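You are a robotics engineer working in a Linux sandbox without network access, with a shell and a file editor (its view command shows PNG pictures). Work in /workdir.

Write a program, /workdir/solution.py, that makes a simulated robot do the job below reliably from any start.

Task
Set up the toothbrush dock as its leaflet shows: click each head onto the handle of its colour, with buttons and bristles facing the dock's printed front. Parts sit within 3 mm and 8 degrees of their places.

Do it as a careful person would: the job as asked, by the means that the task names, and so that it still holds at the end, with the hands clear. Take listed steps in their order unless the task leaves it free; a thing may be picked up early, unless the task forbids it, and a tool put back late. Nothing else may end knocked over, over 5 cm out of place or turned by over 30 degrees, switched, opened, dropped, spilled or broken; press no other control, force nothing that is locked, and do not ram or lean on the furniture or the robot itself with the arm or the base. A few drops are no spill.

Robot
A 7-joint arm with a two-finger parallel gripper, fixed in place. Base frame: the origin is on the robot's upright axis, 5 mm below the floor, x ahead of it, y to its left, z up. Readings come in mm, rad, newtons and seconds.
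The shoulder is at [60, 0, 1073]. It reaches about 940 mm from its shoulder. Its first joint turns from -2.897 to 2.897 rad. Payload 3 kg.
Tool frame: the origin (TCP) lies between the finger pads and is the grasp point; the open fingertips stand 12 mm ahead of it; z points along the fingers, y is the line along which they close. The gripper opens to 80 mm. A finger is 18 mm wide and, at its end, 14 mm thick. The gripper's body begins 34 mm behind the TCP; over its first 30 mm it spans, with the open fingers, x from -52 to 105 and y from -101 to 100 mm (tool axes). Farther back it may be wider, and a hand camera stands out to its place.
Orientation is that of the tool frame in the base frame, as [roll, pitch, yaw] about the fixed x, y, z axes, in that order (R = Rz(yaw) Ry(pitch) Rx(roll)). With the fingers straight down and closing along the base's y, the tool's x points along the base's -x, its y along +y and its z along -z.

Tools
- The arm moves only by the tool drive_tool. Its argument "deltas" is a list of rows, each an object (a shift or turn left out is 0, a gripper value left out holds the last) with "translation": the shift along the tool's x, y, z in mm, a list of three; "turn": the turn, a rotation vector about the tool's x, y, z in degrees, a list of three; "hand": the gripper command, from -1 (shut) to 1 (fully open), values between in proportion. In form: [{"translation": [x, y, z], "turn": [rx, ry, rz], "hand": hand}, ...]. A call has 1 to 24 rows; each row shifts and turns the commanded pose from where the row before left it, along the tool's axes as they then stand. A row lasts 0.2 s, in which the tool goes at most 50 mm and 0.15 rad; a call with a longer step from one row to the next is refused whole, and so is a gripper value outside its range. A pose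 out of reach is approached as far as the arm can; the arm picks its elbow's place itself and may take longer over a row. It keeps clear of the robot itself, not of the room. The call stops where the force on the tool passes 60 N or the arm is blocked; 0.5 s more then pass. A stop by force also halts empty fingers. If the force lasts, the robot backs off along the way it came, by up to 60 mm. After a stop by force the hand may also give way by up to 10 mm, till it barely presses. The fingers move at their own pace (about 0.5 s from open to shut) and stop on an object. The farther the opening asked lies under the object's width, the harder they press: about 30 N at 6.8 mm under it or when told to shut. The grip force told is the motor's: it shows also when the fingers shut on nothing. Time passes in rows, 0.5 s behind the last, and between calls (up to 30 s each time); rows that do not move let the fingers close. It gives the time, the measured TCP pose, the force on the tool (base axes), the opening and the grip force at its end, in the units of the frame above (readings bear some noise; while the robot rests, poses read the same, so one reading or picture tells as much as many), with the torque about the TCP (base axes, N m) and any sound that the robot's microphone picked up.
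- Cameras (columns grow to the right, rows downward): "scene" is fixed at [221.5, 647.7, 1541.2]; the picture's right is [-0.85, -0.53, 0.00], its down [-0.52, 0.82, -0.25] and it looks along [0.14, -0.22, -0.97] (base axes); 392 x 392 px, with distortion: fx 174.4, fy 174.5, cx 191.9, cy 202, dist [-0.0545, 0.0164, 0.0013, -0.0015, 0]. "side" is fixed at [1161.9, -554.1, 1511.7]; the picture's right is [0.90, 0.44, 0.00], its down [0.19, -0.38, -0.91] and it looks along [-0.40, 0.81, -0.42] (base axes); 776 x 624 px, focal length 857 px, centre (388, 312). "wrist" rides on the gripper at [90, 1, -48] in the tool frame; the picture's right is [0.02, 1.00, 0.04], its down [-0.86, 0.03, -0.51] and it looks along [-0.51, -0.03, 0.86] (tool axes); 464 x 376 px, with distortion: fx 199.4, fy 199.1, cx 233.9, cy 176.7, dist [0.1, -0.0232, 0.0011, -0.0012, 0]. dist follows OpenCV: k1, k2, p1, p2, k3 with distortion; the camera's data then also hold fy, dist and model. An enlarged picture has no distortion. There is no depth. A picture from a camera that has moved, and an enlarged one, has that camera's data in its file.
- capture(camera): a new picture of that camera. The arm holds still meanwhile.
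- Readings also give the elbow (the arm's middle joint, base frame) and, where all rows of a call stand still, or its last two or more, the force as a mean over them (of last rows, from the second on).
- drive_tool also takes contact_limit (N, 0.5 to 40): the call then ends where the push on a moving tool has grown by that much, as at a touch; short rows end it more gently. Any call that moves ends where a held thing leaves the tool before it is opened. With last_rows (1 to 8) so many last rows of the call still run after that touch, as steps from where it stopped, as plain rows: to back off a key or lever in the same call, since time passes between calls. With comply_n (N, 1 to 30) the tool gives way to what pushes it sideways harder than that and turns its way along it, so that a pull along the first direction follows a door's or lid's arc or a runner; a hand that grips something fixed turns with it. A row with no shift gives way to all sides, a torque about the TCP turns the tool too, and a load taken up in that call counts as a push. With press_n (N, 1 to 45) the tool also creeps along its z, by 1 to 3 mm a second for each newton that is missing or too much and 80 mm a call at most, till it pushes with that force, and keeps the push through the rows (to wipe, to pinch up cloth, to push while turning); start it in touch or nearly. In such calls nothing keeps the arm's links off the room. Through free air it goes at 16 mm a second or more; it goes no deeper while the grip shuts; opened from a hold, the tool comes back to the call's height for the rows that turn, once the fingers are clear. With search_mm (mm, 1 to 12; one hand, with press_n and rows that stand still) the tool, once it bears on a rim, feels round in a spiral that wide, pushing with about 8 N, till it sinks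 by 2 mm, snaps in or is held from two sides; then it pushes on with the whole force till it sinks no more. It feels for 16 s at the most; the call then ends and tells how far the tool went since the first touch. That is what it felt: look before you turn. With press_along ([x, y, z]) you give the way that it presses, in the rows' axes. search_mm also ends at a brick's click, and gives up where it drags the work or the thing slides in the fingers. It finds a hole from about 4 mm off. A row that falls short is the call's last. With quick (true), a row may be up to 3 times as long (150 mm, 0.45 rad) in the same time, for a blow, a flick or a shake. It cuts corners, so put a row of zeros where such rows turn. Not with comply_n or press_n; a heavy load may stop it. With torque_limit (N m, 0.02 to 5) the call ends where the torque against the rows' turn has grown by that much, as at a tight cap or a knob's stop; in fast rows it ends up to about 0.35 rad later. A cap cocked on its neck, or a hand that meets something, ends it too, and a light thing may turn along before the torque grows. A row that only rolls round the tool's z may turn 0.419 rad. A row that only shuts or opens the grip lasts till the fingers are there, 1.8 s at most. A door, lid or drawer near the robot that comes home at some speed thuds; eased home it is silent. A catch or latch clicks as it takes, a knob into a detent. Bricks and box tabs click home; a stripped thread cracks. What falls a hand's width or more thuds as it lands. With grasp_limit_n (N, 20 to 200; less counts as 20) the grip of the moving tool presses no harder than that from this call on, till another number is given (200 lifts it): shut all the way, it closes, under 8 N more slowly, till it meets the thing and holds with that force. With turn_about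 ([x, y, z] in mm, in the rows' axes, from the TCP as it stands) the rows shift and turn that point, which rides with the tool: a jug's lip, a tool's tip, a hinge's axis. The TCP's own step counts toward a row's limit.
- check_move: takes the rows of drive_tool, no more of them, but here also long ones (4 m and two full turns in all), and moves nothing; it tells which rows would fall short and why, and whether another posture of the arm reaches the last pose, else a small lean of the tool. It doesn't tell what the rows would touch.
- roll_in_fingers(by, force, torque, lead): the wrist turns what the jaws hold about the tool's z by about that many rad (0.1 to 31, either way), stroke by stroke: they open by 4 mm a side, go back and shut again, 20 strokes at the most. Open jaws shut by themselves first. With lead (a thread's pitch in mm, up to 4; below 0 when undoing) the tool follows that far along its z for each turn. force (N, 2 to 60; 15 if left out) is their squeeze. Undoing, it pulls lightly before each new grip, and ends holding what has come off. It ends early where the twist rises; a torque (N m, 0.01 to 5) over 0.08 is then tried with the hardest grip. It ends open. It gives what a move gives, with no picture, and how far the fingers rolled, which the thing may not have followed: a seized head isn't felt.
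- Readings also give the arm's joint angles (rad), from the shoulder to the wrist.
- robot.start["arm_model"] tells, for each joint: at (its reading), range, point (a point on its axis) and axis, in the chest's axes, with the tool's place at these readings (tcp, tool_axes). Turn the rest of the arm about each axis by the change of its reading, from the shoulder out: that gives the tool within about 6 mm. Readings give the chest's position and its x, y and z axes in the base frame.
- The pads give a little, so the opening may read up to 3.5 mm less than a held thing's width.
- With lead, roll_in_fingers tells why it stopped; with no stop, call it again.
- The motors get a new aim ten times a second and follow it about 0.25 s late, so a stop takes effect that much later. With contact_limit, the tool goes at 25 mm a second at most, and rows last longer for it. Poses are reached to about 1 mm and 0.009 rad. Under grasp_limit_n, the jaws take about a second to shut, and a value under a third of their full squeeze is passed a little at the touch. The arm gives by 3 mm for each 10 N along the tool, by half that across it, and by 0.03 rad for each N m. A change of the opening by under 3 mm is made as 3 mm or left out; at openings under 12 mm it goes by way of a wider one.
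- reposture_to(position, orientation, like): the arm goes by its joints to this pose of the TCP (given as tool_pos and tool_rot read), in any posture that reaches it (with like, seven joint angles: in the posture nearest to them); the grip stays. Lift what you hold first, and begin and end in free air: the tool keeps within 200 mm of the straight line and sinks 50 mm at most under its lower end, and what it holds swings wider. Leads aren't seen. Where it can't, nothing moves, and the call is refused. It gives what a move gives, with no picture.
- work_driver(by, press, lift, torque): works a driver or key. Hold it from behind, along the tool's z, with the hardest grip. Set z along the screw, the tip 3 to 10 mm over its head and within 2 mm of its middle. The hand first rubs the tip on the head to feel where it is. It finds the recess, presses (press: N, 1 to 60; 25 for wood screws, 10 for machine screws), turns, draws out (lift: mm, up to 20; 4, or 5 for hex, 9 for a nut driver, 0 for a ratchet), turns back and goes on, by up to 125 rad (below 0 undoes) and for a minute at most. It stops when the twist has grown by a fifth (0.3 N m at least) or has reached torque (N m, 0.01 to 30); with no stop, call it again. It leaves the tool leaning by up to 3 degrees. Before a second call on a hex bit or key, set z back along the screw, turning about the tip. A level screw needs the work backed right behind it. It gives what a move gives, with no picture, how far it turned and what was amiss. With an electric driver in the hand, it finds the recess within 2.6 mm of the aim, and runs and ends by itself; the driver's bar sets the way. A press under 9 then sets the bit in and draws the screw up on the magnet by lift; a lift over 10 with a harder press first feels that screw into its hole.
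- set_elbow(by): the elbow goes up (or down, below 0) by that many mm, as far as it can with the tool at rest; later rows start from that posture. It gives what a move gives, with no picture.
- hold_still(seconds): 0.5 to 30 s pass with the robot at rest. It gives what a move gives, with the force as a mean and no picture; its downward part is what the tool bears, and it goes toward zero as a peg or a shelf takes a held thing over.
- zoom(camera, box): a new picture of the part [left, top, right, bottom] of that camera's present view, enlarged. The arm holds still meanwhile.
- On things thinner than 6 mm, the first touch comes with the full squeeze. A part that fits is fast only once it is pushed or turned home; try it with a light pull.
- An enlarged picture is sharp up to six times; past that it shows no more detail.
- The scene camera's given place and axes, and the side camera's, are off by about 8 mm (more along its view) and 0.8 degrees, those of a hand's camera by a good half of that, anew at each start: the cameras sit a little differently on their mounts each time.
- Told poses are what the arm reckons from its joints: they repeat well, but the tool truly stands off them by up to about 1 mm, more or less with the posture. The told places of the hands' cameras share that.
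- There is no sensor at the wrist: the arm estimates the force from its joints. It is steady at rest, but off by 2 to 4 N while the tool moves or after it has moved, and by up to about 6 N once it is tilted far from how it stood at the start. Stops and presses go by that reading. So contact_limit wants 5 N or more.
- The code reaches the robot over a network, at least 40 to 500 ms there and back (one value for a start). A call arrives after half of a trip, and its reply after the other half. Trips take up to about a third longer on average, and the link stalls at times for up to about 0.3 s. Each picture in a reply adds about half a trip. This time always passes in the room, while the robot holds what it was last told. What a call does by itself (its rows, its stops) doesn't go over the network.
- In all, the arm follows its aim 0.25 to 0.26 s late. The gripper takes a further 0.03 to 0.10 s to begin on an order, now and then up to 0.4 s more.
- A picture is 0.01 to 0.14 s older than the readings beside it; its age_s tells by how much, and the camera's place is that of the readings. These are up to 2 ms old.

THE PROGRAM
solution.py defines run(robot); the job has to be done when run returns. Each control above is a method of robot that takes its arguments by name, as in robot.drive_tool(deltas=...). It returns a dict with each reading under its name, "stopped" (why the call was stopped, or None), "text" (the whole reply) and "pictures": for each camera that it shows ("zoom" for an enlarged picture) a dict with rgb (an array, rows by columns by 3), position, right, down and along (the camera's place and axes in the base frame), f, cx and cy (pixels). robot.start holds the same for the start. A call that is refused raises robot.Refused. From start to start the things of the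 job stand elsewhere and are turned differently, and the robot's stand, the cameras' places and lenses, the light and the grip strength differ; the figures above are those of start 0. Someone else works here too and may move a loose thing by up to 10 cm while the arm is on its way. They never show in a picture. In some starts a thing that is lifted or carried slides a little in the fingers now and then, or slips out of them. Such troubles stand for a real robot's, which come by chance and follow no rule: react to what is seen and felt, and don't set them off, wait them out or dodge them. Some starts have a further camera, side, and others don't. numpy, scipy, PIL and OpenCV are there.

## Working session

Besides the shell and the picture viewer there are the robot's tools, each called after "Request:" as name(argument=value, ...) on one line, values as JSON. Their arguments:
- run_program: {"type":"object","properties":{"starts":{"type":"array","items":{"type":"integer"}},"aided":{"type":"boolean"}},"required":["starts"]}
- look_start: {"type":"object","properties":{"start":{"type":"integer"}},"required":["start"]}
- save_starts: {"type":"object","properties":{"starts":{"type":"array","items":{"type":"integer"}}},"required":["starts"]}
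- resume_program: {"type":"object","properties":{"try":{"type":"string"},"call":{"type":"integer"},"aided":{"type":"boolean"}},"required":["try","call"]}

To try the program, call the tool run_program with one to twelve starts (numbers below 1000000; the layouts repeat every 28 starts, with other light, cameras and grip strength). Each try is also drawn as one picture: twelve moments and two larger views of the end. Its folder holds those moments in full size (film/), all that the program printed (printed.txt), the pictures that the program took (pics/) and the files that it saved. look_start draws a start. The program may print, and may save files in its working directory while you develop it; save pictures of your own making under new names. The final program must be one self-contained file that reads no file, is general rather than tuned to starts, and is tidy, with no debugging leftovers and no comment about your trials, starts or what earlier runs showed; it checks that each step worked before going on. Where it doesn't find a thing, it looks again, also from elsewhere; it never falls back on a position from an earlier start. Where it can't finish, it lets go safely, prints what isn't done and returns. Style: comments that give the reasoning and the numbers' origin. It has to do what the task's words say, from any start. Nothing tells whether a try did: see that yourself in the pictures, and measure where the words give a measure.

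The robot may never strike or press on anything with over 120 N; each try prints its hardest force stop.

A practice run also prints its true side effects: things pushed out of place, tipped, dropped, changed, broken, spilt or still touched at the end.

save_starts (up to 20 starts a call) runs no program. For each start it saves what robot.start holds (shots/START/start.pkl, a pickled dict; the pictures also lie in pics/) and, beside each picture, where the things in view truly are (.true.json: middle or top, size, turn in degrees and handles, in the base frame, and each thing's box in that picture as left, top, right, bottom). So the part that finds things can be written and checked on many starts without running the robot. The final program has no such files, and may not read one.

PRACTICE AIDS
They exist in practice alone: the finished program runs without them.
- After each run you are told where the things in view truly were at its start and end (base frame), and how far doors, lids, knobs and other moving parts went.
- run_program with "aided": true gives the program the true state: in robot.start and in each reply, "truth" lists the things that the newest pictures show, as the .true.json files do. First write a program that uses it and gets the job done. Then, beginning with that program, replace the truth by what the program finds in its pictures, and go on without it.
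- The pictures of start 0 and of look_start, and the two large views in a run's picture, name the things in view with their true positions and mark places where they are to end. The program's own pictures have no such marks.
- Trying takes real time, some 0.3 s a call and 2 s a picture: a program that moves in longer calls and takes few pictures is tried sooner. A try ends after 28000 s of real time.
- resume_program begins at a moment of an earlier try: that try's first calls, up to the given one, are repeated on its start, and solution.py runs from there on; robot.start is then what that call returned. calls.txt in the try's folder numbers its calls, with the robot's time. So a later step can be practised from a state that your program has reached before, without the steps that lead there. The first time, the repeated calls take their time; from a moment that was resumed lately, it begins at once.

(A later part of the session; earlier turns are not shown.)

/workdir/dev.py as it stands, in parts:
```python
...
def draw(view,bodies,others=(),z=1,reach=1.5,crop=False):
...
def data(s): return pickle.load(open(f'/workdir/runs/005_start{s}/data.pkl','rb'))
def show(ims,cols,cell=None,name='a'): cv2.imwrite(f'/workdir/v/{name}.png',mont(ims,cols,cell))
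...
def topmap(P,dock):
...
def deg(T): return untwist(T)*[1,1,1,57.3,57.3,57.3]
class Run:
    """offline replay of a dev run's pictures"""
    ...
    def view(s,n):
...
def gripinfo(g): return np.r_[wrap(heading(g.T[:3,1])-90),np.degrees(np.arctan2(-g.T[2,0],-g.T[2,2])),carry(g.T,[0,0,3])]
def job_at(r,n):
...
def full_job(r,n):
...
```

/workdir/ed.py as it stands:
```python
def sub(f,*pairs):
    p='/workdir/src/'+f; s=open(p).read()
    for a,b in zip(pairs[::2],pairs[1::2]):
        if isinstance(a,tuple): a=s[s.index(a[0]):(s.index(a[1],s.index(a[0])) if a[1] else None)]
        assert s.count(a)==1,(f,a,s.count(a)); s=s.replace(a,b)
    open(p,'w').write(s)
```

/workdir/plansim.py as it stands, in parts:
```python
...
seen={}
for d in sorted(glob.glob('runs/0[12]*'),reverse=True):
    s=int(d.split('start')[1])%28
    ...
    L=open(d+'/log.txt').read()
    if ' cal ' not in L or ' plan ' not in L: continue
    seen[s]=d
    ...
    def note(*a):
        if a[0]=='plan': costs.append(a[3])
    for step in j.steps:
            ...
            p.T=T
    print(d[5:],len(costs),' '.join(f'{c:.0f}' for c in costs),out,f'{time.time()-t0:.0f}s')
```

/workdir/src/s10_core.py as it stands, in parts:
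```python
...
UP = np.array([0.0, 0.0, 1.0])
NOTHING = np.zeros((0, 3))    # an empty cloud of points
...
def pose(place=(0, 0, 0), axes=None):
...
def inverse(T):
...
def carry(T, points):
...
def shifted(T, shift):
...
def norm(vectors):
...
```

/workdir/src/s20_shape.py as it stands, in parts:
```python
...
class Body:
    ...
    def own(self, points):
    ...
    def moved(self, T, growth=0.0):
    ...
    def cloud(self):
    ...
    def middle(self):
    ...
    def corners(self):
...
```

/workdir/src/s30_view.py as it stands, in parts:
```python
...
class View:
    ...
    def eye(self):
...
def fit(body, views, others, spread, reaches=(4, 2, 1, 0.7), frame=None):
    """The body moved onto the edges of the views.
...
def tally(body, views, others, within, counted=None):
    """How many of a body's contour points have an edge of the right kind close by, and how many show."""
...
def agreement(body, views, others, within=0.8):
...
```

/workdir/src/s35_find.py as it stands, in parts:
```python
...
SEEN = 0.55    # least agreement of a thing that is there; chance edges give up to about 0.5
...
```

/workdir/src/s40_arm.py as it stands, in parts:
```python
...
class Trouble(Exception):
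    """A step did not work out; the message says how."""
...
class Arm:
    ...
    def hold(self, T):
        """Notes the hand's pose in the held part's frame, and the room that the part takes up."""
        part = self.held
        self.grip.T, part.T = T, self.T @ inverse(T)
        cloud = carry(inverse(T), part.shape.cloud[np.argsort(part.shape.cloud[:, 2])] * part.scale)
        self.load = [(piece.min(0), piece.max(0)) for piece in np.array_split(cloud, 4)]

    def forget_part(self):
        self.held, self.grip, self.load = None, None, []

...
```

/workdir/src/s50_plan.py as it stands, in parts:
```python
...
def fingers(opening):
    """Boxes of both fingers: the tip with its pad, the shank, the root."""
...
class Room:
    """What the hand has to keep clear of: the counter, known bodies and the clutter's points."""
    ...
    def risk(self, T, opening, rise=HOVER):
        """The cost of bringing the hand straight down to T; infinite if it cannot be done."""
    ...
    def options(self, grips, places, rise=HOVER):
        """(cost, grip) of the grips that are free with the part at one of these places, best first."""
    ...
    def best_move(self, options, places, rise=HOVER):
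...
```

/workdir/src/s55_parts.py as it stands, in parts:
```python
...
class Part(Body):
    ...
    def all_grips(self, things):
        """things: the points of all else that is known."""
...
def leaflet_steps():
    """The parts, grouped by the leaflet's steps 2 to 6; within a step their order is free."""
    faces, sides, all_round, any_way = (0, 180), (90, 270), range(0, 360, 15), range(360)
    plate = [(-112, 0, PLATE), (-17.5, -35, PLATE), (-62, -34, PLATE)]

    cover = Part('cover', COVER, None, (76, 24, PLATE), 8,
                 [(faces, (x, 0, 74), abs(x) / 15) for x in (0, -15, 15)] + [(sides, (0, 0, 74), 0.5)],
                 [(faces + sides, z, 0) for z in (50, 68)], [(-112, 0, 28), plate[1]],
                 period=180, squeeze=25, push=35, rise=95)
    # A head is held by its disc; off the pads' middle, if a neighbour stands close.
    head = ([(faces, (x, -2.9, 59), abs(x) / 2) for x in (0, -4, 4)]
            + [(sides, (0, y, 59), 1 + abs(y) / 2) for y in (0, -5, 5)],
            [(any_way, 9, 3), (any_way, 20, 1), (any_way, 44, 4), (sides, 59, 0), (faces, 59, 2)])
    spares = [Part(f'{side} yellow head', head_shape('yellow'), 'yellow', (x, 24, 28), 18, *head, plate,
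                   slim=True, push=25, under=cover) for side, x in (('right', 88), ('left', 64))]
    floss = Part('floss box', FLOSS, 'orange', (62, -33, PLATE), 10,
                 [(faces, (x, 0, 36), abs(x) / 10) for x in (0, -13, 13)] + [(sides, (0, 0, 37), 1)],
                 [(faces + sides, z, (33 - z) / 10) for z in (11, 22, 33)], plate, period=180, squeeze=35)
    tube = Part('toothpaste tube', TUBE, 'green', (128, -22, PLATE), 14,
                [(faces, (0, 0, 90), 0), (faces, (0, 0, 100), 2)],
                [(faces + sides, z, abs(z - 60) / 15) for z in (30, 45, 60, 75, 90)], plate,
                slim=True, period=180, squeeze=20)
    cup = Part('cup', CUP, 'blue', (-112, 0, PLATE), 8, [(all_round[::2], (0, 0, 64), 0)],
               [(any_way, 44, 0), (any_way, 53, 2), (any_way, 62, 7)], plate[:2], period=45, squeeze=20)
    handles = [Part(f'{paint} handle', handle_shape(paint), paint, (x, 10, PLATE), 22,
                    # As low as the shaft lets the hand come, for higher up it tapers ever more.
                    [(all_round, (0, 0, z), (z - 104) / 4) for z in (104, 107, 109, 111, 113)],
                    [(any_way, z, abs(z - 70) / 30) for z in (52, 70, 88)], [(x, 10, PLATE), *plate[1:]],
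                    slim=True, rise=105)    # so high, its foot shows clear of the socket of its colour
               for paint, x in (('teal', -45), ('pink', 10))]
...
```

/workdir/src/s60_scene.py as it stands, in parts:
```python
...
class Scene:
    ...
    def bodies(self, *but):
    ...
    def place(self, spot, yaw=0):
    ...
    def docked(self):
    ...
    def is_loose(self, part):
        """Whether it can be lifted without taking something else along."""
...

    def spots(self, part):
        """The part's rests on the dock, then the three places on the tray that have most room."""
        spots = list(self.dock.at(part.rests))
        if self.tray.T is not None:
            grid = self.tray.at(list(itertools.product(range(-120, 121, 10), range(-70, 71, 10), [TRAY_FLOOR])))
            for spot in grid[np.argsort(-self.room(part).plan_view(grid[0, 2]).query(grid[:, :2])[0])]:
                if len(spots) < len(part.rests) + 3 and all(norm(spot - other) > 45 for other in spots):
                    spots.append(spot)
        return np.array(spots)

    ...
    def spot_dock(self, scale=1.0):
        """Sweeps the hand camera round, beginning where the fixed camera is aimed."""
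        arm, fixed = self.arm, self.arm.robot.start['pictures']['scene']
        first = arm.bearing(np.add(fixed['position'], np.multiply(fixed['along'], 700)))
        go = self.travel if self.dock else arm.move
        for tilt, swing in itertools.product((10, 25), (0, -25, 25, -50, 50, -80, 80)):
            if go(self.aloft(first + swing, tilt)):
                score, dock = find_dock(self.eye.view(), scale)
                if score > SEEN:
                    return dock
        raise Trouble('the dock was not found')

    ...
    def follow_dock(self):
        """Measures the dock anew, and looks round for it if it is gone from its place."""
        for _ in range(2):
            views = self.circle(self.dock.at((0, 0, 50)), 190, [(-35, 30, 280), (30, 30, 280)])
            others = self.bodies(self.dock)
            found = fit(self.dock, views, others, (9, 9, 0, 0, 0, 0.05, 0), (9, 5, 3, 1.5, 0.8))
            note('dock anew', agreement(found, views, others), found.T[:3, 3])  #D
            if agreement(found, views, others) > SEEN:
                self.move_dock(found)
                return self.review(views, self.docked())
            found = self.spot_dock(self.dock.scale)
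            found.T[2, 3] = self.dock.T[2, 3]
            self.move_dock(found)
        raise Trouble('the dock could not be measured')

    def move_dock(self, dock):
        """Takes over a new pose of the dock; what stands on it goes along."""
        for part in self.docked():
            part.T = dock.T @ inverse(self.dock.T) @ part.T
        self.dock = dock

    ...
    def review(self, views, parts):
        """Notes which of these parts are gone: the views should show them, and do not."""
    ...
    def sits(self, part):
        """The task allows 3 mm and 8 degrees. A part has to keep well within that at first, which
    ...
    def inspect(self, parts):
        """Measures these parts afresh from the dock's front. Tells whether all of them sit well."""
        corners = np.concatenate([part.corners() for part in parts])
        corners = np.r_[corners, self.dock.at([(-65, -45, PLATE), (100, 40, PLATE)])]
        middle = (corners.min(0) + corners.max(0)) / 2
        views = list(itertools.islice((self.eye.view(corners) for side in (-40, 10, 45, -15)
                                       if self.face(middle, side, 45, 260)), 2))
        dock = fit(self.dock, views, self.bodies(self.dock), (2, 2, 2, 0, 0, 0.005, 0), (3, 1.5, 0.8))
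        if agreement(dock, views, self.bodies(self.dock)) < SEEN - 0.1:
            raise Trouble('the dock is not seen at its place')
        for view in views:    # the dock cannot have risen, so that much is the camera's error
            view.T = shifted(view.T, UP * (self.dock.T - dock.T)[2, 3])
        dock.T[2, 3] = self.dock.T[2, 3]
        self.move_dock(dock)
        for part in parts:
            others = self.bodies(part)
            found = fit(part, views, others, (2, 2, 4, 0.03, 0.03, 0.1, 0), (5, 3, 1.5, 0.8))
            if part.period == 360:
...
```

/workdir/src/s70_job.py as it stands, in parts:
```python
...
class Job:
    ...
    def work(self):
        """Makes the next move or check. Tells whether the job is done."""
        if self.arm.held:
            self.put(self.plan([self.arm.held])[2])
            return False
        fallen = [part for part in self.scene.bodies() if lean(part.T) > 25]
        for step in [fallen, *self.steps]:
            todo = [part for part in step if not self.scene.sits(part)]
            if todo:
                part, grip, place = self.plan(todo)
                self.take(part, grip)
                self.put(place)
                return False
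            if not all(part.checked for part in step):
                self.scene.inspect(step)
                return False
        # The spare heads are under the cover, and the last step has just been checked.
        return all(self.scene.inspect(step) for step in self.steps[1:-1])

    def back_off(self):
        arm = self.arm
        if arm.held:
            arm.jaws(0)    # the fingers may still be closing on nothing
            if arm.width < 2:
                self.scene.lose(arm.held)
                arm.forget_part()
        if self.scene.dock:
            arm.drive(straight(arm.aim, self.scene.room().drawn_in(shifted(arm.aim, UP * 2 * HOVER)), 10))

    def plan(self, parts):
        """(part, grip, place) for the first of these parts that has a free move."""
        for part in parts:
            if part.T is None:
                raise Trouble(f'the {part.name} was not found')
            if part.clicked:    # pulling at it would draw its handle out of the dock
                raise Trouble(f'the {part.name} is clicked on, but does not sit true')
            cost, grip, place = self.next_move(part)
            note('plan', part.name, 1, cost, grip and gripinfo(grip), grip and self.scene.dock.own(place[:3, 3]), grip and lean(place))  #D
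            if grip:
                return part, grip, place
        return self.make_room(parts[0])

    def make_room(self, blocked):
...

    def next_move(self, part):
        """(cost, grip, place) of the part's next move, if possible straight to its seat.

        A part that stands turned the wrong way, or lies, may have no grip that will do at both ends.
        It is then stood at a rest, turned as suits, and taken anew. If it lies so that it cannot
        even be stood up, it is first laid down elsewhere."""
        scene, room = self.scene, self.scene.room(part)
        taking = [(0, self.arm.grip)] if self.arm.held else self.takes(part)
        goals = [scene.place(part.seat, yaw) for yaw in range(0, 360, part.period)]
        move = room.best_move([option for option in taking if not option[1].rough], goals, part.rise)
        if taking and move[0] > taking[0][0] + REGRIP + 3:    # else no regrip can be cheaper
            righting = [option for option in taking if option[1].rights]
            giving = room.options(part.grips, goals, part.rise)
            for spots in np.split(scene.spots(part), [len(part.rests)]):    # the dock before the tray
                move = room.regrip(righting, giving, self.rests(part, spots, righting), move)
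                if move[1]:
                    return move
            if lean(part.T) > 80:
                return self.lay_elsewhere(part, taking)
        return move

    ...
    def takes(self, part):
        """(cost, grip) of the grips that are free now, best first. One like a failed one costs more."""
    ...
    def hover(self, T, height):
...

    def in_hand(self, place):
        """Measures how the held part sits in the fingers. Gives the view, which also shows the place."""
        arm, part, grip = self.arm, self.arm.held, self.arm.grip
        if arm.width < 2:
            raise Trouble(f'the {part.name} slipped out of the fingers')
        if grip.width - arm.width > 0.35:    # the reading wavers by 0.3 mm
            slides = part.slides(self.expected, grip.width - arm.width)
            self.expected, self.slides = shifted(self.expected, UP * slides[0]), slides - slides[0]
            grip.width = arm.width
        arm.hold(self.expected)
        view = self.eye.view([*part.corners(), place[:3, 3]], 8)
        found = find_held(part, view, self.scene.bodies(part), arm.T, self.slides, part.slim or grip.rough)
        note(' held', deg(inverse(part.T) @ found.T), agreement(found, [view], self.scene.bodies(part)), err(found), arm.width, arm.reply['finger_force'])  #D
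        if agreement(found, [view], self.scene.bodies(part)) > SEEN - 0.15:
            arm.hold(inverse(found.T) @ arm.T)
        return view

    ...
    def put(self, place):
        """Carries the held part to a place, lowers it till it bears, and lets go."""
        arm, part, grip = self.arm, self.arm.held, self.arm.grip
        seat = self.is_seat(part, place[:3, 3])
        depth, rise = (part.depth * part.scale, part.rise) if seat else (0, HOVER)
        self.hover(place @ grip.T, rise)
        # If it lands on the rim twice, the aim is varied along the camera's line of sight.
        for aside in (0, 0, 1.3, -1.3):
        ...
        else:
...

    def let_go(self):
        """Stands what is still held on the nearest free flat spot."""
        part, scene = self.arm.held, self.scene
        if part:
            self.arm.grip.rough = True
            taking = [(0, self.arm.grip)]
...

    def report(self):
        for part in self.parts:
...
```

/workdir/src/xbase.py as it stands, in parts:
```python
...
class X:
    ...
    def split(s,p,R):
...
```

View /workdir/v/a.png

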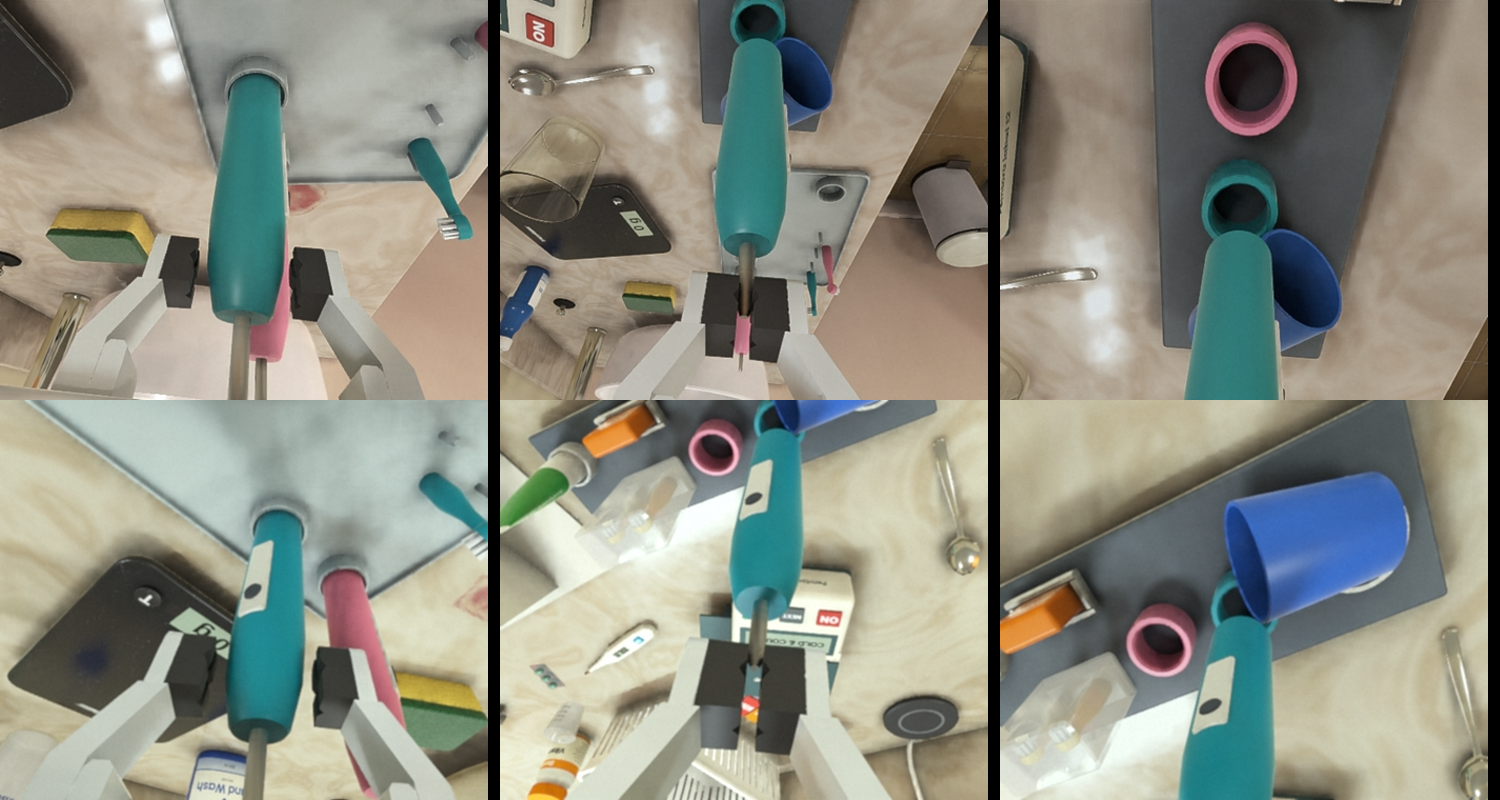

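```bash
cd /workdir; cat > slips.py <<'E'
import glob,pickle,os,re,sys,numpy as np
N={'cover':'clear brush cover','floss box':'floss box','toothpaste tube':'toothpaste tube','tube':'toothpaste tube','cup':'rinse cup','teal handle':'teal toothbrush handle','pink handle':'pink toothbrush handle','teal head':'teal brush head','pink head':'pink brush head'}
AB={'cover':'C','floss box':'F','toothpaste tube':'T','tube':'T','cup':'U','teal handle':'H','pink handle':'H'}
tot={}
for d in sorted(glob.glob('runs/0*')):
    if d[5:8]<sys.argv[1] or not os.path.exists(d+'/log.txt') or not os.path.exists(d+'/data.pkl'): continue
    D=pickle.load(open(d+'/data.pkl','rb'))
    if 'q' not in D or 'pics' not in D: continue
    Q={q[0]:q for q in D['q']}; P={p[0]:p for p in D['pics']}
    out=[]; part=None; shut=None; k=0; mx=0
    for l in open(d+'/log.txt'):
        w=l.split()
        if len(w)<2 or not w[0].isdigit(): continue
        n=int(w[0])
        m=re.match(r'\d+ (plan|room) ([a-z ]+) \d',l)
        if m: part=m[2]; shut=None
        if w[1]=='shut': shut=n; k+=1; ff=float(w[4]); mx=max(mx,ff); tot[AB.get(part,'h')]=tot.get(AB.get(part,'h'),0)+1
        if w[1]=='DROP': shut=None
        if shut and w[1]=='TROUBLE' and ('left the tool' in l or 'slipped' in l):
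            out.append(f"{k}{AB.get(part,'h')}:OUT+{n-shut}"); shut=None
        if shut and w[1]=='held' and n in P and P[n][4]:
            a=P[max(j for j in P if j<shut)]; nm=N.get(part,'yellow brush head')
            f=lambda tr,t: min([np.array(x['centre'])-t for x in tr if x['name']==nm],key=np.linalg.norm,default=None)
            u,v=f(a[4],np.array(Q[shut][2])),f(P[n][4],P[n][1][:3,3])
            if u is not None and v is not None and abs(v[2]-u[2])>2.2 and abs(Q[shut][3][1]-Q[max(j for j in Q if j<n)][3][1])<.2: out.append(f"{k}{AB.get(part,'h')}:{u[2]-v[2]:.0f}"+('L' if Q[shut][5]-Q[shut+1][5]>.5 else '')); shut=None
    if k: print(d[5:].replace('start',''),k,f'{mx:.0f}N',' '.join(out),end=' | ' if not out else '\n')
print(tot)
E
python3 slips.py 010
```

```text
015_0 12 30N  | 015_10 11 38N  | 015_13 13 26N 1h:3 2h:2 10H:25L
015_3 12 22N  | 015_9 6 50N  | 016_29 14 38N 7T:6
016_30 3 48N  | 016_32 13 62N  | 016_33 14 55N 3h:-4 7T:3
017_34 2 24N 2h:OUT+2
017_35 12 44N  | 017_40 11 60N  | 017_9 11 51N  | 019_34 11 25N 4T:3
019_67 10 25N  | 019_68 5 59N 5C:OUT+2
019_69 11 62N  | 019_84 12 28N  | 024_68 5 59N  | 025_29 21 37N 3C:OUT+1
025_32 29 63N  | 026_30 20 48N  | 026_33 7 55N  | 026_36 11 35N  | 026_38 7 25N 3h:-4 6h:OUT+1
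027_56 13 40N  | 027_59 14 62N  | 027_62 12 43N  | 027_63 13 53N  | 028_29 12 37N 5T:4
028_34 10 24N 4T:OUT+2 7T:OUT+2
028_68 11 60N  | 028_92 14 39N  | 028_94 11 51N  | 028_97 12 46N  | 029_34 12 24N  | 030_34 21 24N  | 030_57 16 55N  | 030_60 21 28N  | 030_65 11 47N  | 031_58 5 22N 5C:OUT+2
031_84 12 28N 10H:3
031_87 12 37N  | 031_88 11 45N 10H:35L
031_89 18 51N 3C:OUT+2
031_91 11 27N 5T:OUT+1 6T:10L 7F:OUT+5 10H:42L
031_93 14 26N 6F:OUT+2 12H:3
031_95 10 29N  | {'h': 235, 'C': 81, 'T': 68, 'F': 60, 'U': 51, 'H': 84}
```

```bash
cd /workdir; cat > t1.py <<'E'
exec(open('dev.py').read())
r=Run('031_start89'); j=full_job(r,682); s=j.scene; p=j.P['floss box']
for q in j.parts: print(q.name,s.dock.own(q.T[:3,3]),end='; ')
def state():
    room=s.room(p); goals=[s.place(p.seat,y) for y in (0,180)]
    return len(j.takes(p)),len(room.options(p.grips,goals,p.rise))
print(); print(state(), s.dock.own(s.spots(p)))
for q in j.parts:
    if q is p: continue
    T=q.T; q.T=None; print(q.name,state()); q.T=T
c=s.clutter; o=s.dock.own(c); m=norm(o[:,:2]-s.dock.own(p.middle())[:2])<200; print(m.sum(), o[m].min(0) if m.any() else '', o[m].max(0) if m.any() else '')
s.clutter=NOTHING; print('no clutter',state())
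cv2.imwrite('v/a.png',topmap(np.r_[c,s.room().cloud],s.dock))
E
python3 t1.py; grep -n "def tally" -A32 src/s30_view.py | cut -d- -f2-
```

```text
right yellow head [87.87 23.93 27.99]; left yellow head [64.11 23.74 27.97]; cover [75.33 24.71 19.29]; toothpaste tube [128.04 -22.12  20.  ]; floss box [-242.7   -54.99    3.4 ]; cup [-111.95    0.03   20.  ]; teal handle [-61.97 -34.    20.  ]; pink handle [-431.94   18.24    4.04]; teal head [-326.06  -76.84    3.45]; pink head [-17.47 -35.03  20.  ]; 
(38, 0) [[-112.      0.     20.  ]
 [ -17.5   -35.     20.  ]
 [ -62.    -34.     20.  ]
 [-271.18    3.42    4.02]
 [-319.01  -14.24    4.03]
 [-234.78   29.41    4.02]]
right yellow head (38, 0)
left yellow head (38, 0)
cover (38, 0)
toothpaste tube (38, 2)
cup (48, 0)
teal handle (38, 0)
pink handle (38, 0)
teal head (46, 0)
pink head (38, 0)
74 [-238.15  -73.91   30.92] [-64.62 142.98  96.63]
no clutter (38, 0)
196:def tally(body, views, others, within, counted=None):
    """How many of a body's contour points have an edge of the right kind close by, and how many show."""
    met = total = 0.0
    for view in views:
        edges = Edges(view, body, others, 1.5 * within)
        shown = edges.shown if counted is None else edges.shown * counted[edges.index]
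        close = abs(edges.misses(body)) < np.maximum(within, 1.2 * edges.mm)
        met += np.sum(np.minimum(2 * edges.weight, shown) * close)
        total += np.sum(shown)
    return met, total


def agreement(body, views, others, within=0.8):
    met, total = tally(body, views, others, within)
    return met / (total + 8)    # a handful of points proves nothing
```

View /workdir/v/a.png

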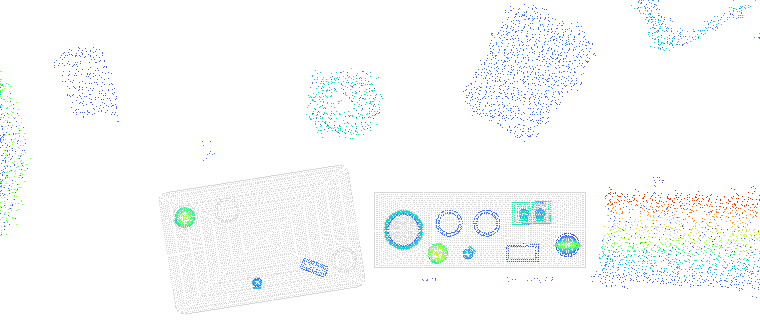

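```bash
cd /workdir; cat > t2.py <<'E'
exec(open('dev.py').read())
ims=[]
for name,n in (('031_start88',450),('031_start91',482),('031_start91',305)):
    r=Run(name); j=job_at(r,n); s=j.scene; views=[r.view(k) for k in r.ns if k<=n and k>n-4]
    others=s.bodies(s.dock)
    for sh in ((0,0,0),(30,0,0),(0,30,0),(55,0,0),(-40,-40,0)):
        d=s.dock.moved(s.dock.T@pose(sh)); oth=[p.moved(d.T@inverse(s.dock.T)@p.T) for p in s.docked()]
        f=fit(d,views,oth,(9,9,0,0,0,0.05,0),(9,5,3,1.5,.8))
        B=[f,*(p.moved(f.T@inverse(s.dock.T)@p.T) for p in s.docked())]
        t=np.array([tally(b,views,[o for o in B if o is not b],.8 if b is f else 1.2) for b in B])
        print(name,sh,len(views),deg(inverse(s.dock.T)@f.T)[[0,1,5]],t[:,0].sum()/t[:,1].sum(),np.int32(t).tolist())
        if sh==(0,0,0) and len(ims)<4: ims+=[draw(v,[f],others) for v in views]
show(ims,2,(620,500))
r=Run('031_start88')
for q in r.d['q']:
    if 451<=q[0]<=492 and q[0]%3==0: print(q[0],np.round(q[2]),np.round(q[1],1))
E
python3 t2.py
```

```text
031_start88 (0, 0, 0) 2 [-0.06 -0.07  0.04] 0.7447991837699991 [[408, 851], [0, 0], [0, 0], [342, 446], [359, 397], [119, 128], [353, 372], [348, 395]]
031_start88 (30, 0, 0) 2 [29.17 -0.62  0.56] 0.16730091361761137 [[100, 846], [0, 0], [0, 0], [148, 485], [38, 306], [15, 131], [63, 393], [60, 377]]
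031_start88 (0, 30, 0) 2 [ 0.35 29.76  0.85] 0.13269892299962716 [[85, 848], [0, 0], [0, 0], [104, 466], [44, 366], [1, 133], [42, 397], [70, 418]]
031_start88 (55, 0, 0) 2 [53.86 -0.54 -1.15] 0.14423473263130826 [[64, 814], [0, 0], [0, 0], [141, 444], [17, 226], [2, 134], [64, 396], [55, 381]]
031_start88 (-40, -40, 0) 2 [-39.95 -39.47   0.47] 0.1561362190382661 [[92, 737], [0, 0], [0, 0], [115, 494], [72, 388], [0, 168], [49, 344], [55, 342]]
031_start91 (0, 0, 0) 2 [-0.16 -0.31 -0.06] 0.6909082177067085 [[302, 784], [0, 0], [0, 0], [300, 410], [351, 394], [100, 113], [302, 347], [299, 345]]
031_start91 (30, 0, 0) 2 [30.96 -0.31 -0.39] 0.1640971674403039 [[106, 776], [0, 0], [0, 0], [100, 446], [57, 333], [11, 117], [49, 345], [59, 330]]
031_start91 (0, 30, 0) 2 [ 5.02 26.88  0.44] 0.14453401722679157 [[106, 777], [0, 0], [0, 0], [61, 429], [71, 381], [0, 118], [69, 369], [44, 367]]
031_start91 (55, 0, 0) 2 [57.97 -0.56 -1.3 ] 0.1257354183160089 [[77, 752], [0, 0], [0, 0], [64, 431], [17, 241], [0, 121], [65, 347], [56, 334]]
031_start91 (-40, -40, 0) 2 [-36.29 -37.47  -0.88] 0.13937178884627613 [[90, 762], [0, 0], [0, 0], [58, 447], [82, 363], [0, 101], [43, 306], [42, 297]]
031_start91 (0, 0, 0) 2 [-0.04 -0.24 -0.07] 0.7950061613879248 [[774, 964], [0, 0], [0, 0], [301, 439], [351, 391]]
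031_start91 (30, 0, 0) 2 [30.75 -0.92  0.74] 0.1657616361998557 [[121, 968], [0, 0], [0, 0], [114, 494], [61, 333]]
031_start91 (0, 30, 0) 2 [ 0.38 28.52 -0.25] 0.15521057264812413 [[105, 945], [0, 0], [0, 0], [112, 449], [61, 407]]
031_start91 (55, 0, 0) 2 [50.72 -0.79 -1.71] 0.149806413890322 [[122, 945], [0, 0], [0, 0], [109, 501], [25, 271]]
031_start91 (-40, -40, 0) 2 [-37.39 -38.95  -2.18] 0.15022806477454978 [[118, 989], [0, 0], [0, 0], [63, 451], [89, 365]]
456 [ 148.  430. 1183.] [ 1.5 -0.5 -0.1  2.3 -0.1  1.1  0. ]
459 [ 499.   25. 1184.] [ 0.8 -0.6 -0.6  2.3 -0.4  1.2  0.3]
462 [ -43.  427. 1183.] [ 1.7 -0.5  0.1  2.3  0.1  1.1 -0.1]
465 [ 453. -197. 1184.] [ 0.7 -0.9 -0.8  2.3 -0.7  1.4  0.6]
468 [ 139.   35. 1183.] [-0.2 -1.6  0.1  2.7  0.2  2.   2.1]
471 [ 474.  225. 1184.] [ 1.2 -0.6 -0.6  2.4 -0.5  0.9  0.4]
474 [ 153.  460. 1185.] [ 1.7 -0.6 -0.3  2.4 -0.2  0.8  0.2]
477 [ 530.   29. 1183.] [ 0.9 -0.7 -0.7  2.4 -0.6  0.9  0.5]
480 [ -50.  456. 1185.] [ 1.9 -0.5 -0.1  2.4 -0.1  0.8  0. ]
483 [ 482. -209. 1182.] [ 0.8 -1.  -0.9  2.4 -1.   1.2  0.7]
486 [ 169.   22. 1184.] [-0.2 -1.6  0.1  2.7  0.1  1.9  2. ]
489 [ 168.   22. 1274.] [-0.2 -1.4  0.1  2.4  0.1  2.   2.1]
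492 [ 168.   22. 1274.] [-0.2 -1.4  0.1  2.4  0.1  2.   2.1]
```

View /workdir/v/a.png

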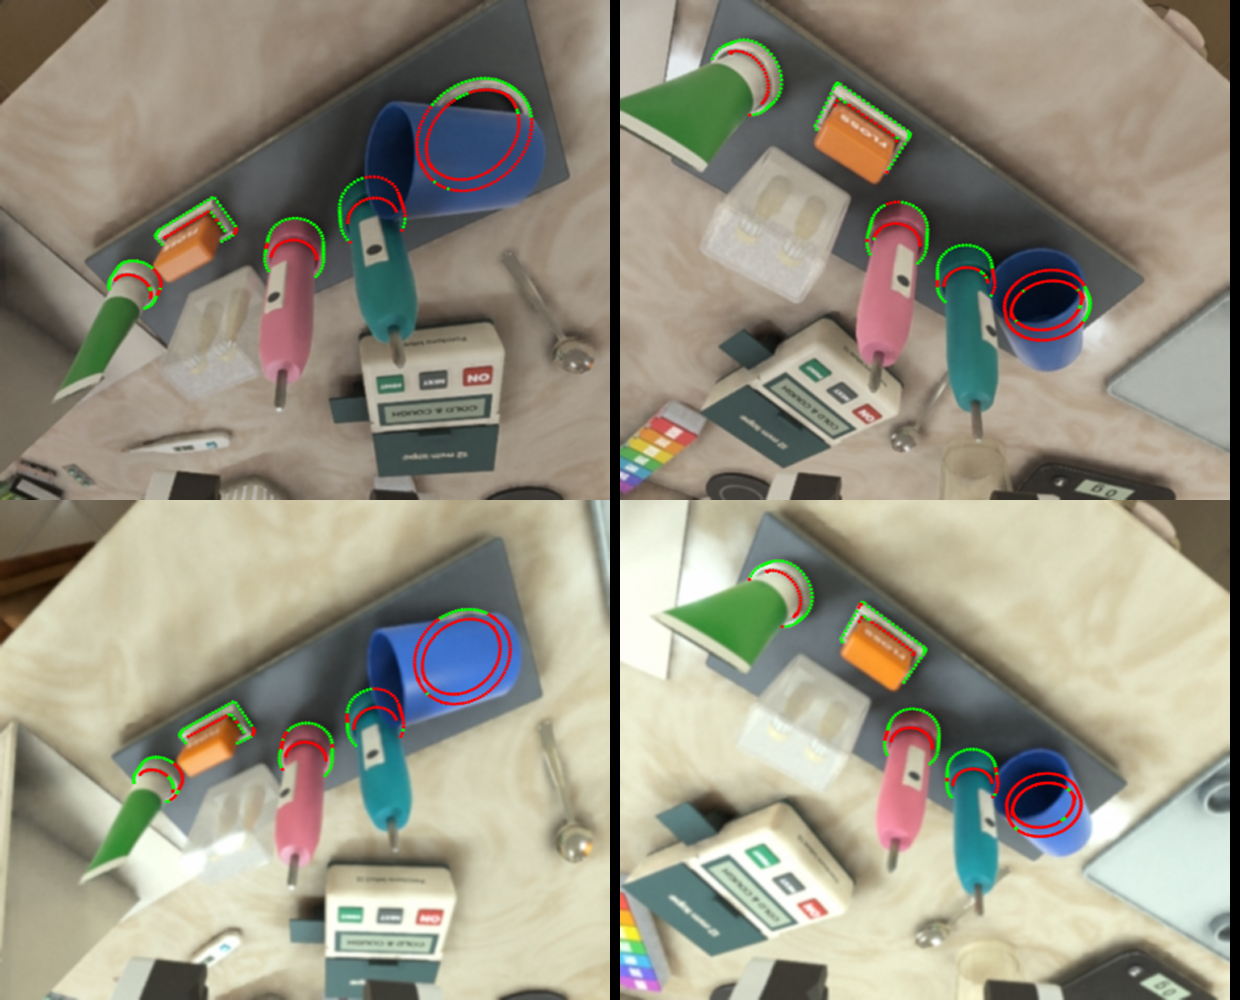

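```bash
cd /workdir; python3 - <<'E'
exec(open('ed.py').read())
sub('s60_scene.py',
'''        for tilt, swing in itertools.product((10, 25), (0, -25, 25, -50, 50, -80, 80)):
''','''        # No step is so wide that its chord would pass close to the robot's body.
        for tilt, swing in itertools.product((10, 25), (0, -25, 25, 50, 80, 10, -50, -80, -35)):
''',
('''            others = self.bodies(self.dock)
            found = fit(self.dock, views, others, (9''','''            found = self.spot_dock('''),
'''            for x, y in itertools.product((0, -16, 16), repeat=2):
                found = fit(self.dock.moved(self.place((x, y, 0))), views, self.bodies(self.dock),
                            (9, 9, 0, 0, 0, 0.05, 0), (9, 5, 3, 1.5, 0.8))
                if self.confirms(views, found):
                    note('dock anew', x, y, found.T[:3, 3])  #D
                    self.move_dock(found)
                    return self.review(views, self.docked())
''',
'''    def move_dock(self''',
'''    def confirms(self, views, dock):
        """Whether the views show the dock at this pose. What stands on it hides much of it, but counts too."""
        bodies = [dock, *(part.moved(dock.T @ inverse(self.dock.T) @ part.T) for part in self.docked())]
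        screens = bodies + self.bodies(self.dock, *self.docked())
        met, total = np.sum([tally(body, views, [other for other in screens if other is not body], 1)
                             for body in bodies], 0)
        note('confirm', met / (total + 8))  #D
        return met > (SEEN - 0.05) * (total + 8)

    def move_dock(self''',
'''        if agreement(dock, views, self.bodies(self.dock)) < SEEN - 0.1:
''','''        if not self.confirms(views, dock):
''',
'''    def spots(self, part):
        """The part's rests on the dock, then the three places on the tray that have most room."""''',
'''    def spots(self, part, count=3):
        """The part's rests on the dock, then the places on the tray that have most room."""''',
'''len(part.rests) + 3 and''','''len(part.rests) + count and''')

sub('s70_job.py',
'''        for part in parts:
            if part.T is None:
''','''        for part in parts:
            if part.set_aside > min(other.set_aside for other in parts):    # it would be in the way again
                continue
            if part.T is None:
''',
('''        return self.make_room(parts[0])''','''    def next_move'''),
'''        if self.arm.held:
            return self.arm.held, self.arm.grip, self.nearest_rest()
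        return self.make_room(min(parts, key=lambda part: part.set_aside))

    def goals(self, part):
        return [self.scene.place(part.seat, yaw) for yaw in range(0, 360, part.period)]

    def hinders(self, body, T, opening):
        return Room(self.arm, -np.inf, [body], NOTHING).risk(T, opening) == np.inf

    def ways(self, room, grips, places, loose):
        """(cost, hand pose, opening, the loose parts in the way) of these grips, best first."""
        ways = []
        for place in places:
            for cost, grip in room.options(grips, [place]):
                parts = [part for part in loose if self.hinders(part, place @ grip.approach, grip.opening)]
                cost += sum(5 + 5 * (part.set_aside + self.scene.sits(part)) for part in parts) + 10 * (not grip.rights)
                ways.append((cost, place @ grip.approach, grip.opening, parts))
        return sorted(ways, key=lambda way: way[0])

    def make_room(self, blocked):
        """(part, grip, rest) of a move that frees the hand's way to a part, or to that part's seat."""
        scene = self.scene
        loose = [part for part in scene.bodies(blocked, scene.dock) if scene.is_loose(part) and part.set_aside < 3]
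        bare = scene.room(blocked, *loose)
        to_part = self.ways(bare, blocked.all_grips(bare.cloud), [blocked.T], loose)
        to_seat = self.ways(bare, blocked.grips, self.goals(blocked), loose)
        ways = (to_seat if all(parts for *_, parts in to_seat) else []) + to_part
        for part in dict.fromkeys(part for *_, parts in ways for part in parts):
            taking = self.takes(part)
            on_dock, on_tray = np.split(scene.spots(part, 8), [len(part.rests)])
            for spot in (*on_tray, *on_dock[::-1]):    # the rests on the dock may be needed yet
                # Beyond the hand's widest part, and not just where it already is.
                if (norm((spot - blocked.middle())[:2]) > 130 and norm((spot - part.middle())[:2]) > 25
                        and not any(self.hinders(part.moved(pose(spot)), *way[1:3]) for way in to_seat[:1])):
                    _, grip, rest = scene.room(part).best_move(taking[:12], self.rests(part, [spot], taking), part.rise)
                    if grip:
                        note('room', part.name, len(taking), gripinfo(grip), scene.dock.own(spot))  #D
                        part.set_aside += 1
                        return part, grip, rest
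        raise Trouble(f'there is no free way to move the {blocked.name}')

    def nearest_rest(self):
        """The flat spot at which the held part is stood most easily."""
        part, grip = self.arm.held, self.arm.grip
        grip.rough = True
        rests = self.rests(part, self.scene.spots(part), [(0, grip)])
        _, found, rest = self.scene.room(part).best_move([(0, grip)], rests)
        if not found:
            raise Trouble(f'there is no free place to set the {part.name} down')
        return rest

''',
'''        goals = [scene.place(part.seat, yaw) for yaw in range(0, 360, part.period)]
''','''        goals = self.goals(part)
''',
('''    def let_go(self):''','''    def report'''),
'''    def let_go(self):
        if self.arm.held:
            self.put(self.nearest_rest())

''',
('''    def in_hand(self, place):''','''        view = self.eye.view([*part.corners()'''),
'''    def feel_slide(self):
        """Reads from the fingers' opening whether the held part has slid down, and how far."""
        arm, part, grip = self.arm, self.arm.held, self.arm.grip
        if arm.width < 2:
            raise Trouble(f'the {part.name} slipped out of the fingers')
        if grip.width - arm.width > 0.35:    # the reading wavers by 0.3 mm
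            slides = part.slides(self.expected, grip.width - arm.width)
            self.expected, self.slides = shifted(self.expected, UP * slides[0]), slides - slides[0]
            grip.width = arm.width
        arm.hold(self.expected)

    def in_hand(self, place):
        """Measures how the held part sits in the fingers. Gives the view, which also shows the place."""
        arm, part, grip = self.arm, self.arm.held, self.arm.grip
        self.feel_slide()
''',
'''        self.hover(place @ grip.T, rise)
''','''        self.feel_slide()
        self.hover(place @ grip.T, rise)
''')
sub('s40_arm.py',
('''        cloud = carry(inverse(T), part.shape.cloud[np.argsort''','''    def forget_part'''),
'''        pieces = np.array_split(part.shape.cloud[np.argsort(part.shape.cloud[:, 2])] * part.scale, 4)
        sag = max(part.shape.high[2] * part.scale - T[2, 3], 0)    # it may slide down so far, unnoticed on the way
        pieces[0] = np.r_[pieces[0], pieces[0] - sag * UP]
        self.load = [(box.min(0), box.max(0)) for box in (carry(inverse(T), piece) for piece in pieces)]

'''))
sub('s55_parts.py',
'''                 [(faces, (x, 0, 74), abs(x) / 15) for x in (0, -15, 15)] + [(sides, (0, 0, 74), 0.5)],
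''','''                 [(yaws, (x, 0, z), abs(x) / 15 + (yaws == sides) / 2 + (z - 58) / 8)
                  for yaws, x in ((faces, 0), (faces, -15), (faces, 15), (sides, 0)) for z in (58, 66, 74)],
''',
'''period=180, squeeze=25, push=35''','''period=180, push=35''',
'''                 [(faces, (x, 0, 36), abs(x) / 10) for x in (0, -13, 13)] + [(sides, (0, 0, 37), 1)],
''','''                 [(faces, (x, 0, z), abs(x) / 10 + (z - 29) / 5) for x in (0, -13, 13) for z in (29, 36)]
                 + [(sides, (0, 0, 37), 2.5)],
''',
''', plate, period=180, squeeze=35)''',''', plate, period=180)''',
'''[(faces, (0, 0, 90), 0), (faces, (0, 0, 100), 2)]''','''[(faces, (0, 0, z), (z - 81) / 6) for z in (81, 90, 100)]''',
'''slim=True, period=180, squeeze=20)''','''slim=True, period=180)''')
E
awk 'length>120 && !/#D$/' src/s*.py; sed -i "s/if a\[0\]=='plan': costs.append(a\[3\])/if a[0]=='plan': costs.append(f'{a[3]:.0f}'+(f'{a[1][:2]}{a[4][4]:.0f}\/{a[4][1]:.0f}' if a[4] is not None and a[1][:2] in('co','fl','to') else ''))/; s/' '.join(f'{c:.0f}' for c in costs)/' '.join(costs)/; s/runs\/0\[12\]\*/runs\/0[123]*/; s/if ' cal ' not in L/if 'DROP' in L or ' cal ' not in L/" plansim.py; python3 plansim.py src
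```

```text
031_start84 12 9 3 4 9co73/10 3to89/20 15fl36/-10 10fl36/-40 2 4 5 3 2 [] 23s
028_start29 11 2 10 4 5co74/-20 3to90/0 11fl36/-50 3 4 4 2 2 [] 18s
031_start58 12 8 2 3 10co72/-10 3co72/0 4to88/20 17fl36/-40 4 4 5 6 3 [] 53s
031_start87 12 10 2 6 5co74/-20 5to90/20 18fl37/-10 10fl37/-40 2 4 4 3 4 [] 25s
031_start88 13 8 2 10 3 5co77/-10 4to94/20 15fl39/-10 9fl38/-40 2 4 4 2 2 [] 25s
031_start89 10 2 3 6co78/-30 4to95/20 11fl38/-50 2 4 4 2 2 [] 20s
029_start34 11 9 5 5co71/10 3to86/0 16fl35/0 10fl35/-40 2 4 4 2 2 [] 26s
031_start91 12 9 2 7 5co69/10 3to84/10 16fl33/0 10fl33/-40 2 4 4 4 2 [] 27s
028_start92 13 10 2 inf 6 6co70/10 3to85/0 17fl34/-10 10fl34/-40 2 4 4 2 16 [] 29s
031_start93 11 9 3 6 5co77/10 6to93/30 12fl37/-50 2 5 4 3 2 [] 15s
028_start94 11 4 3 9co77/-10 5to94/10 14fl38/-10 9fl38/-40 2 7 5 4 2 [] 17s
031_start95 10 6 8 5co69/10 3to84/0 13fl34/-50 2 3 3 2 2 [] 15s
028_start68 11 9 9 3 4co71/10 4to86/20 17fl36/-50 2 4 4 2 3 [] 15s
028_start97 10 8 4 7co79/0 4to96/20 10fl38/-40 2 4 4 3 2 [] 15s  File "<stdin>", line 136
    '''))
        ^
SyntaxError: unmatched ')'
```

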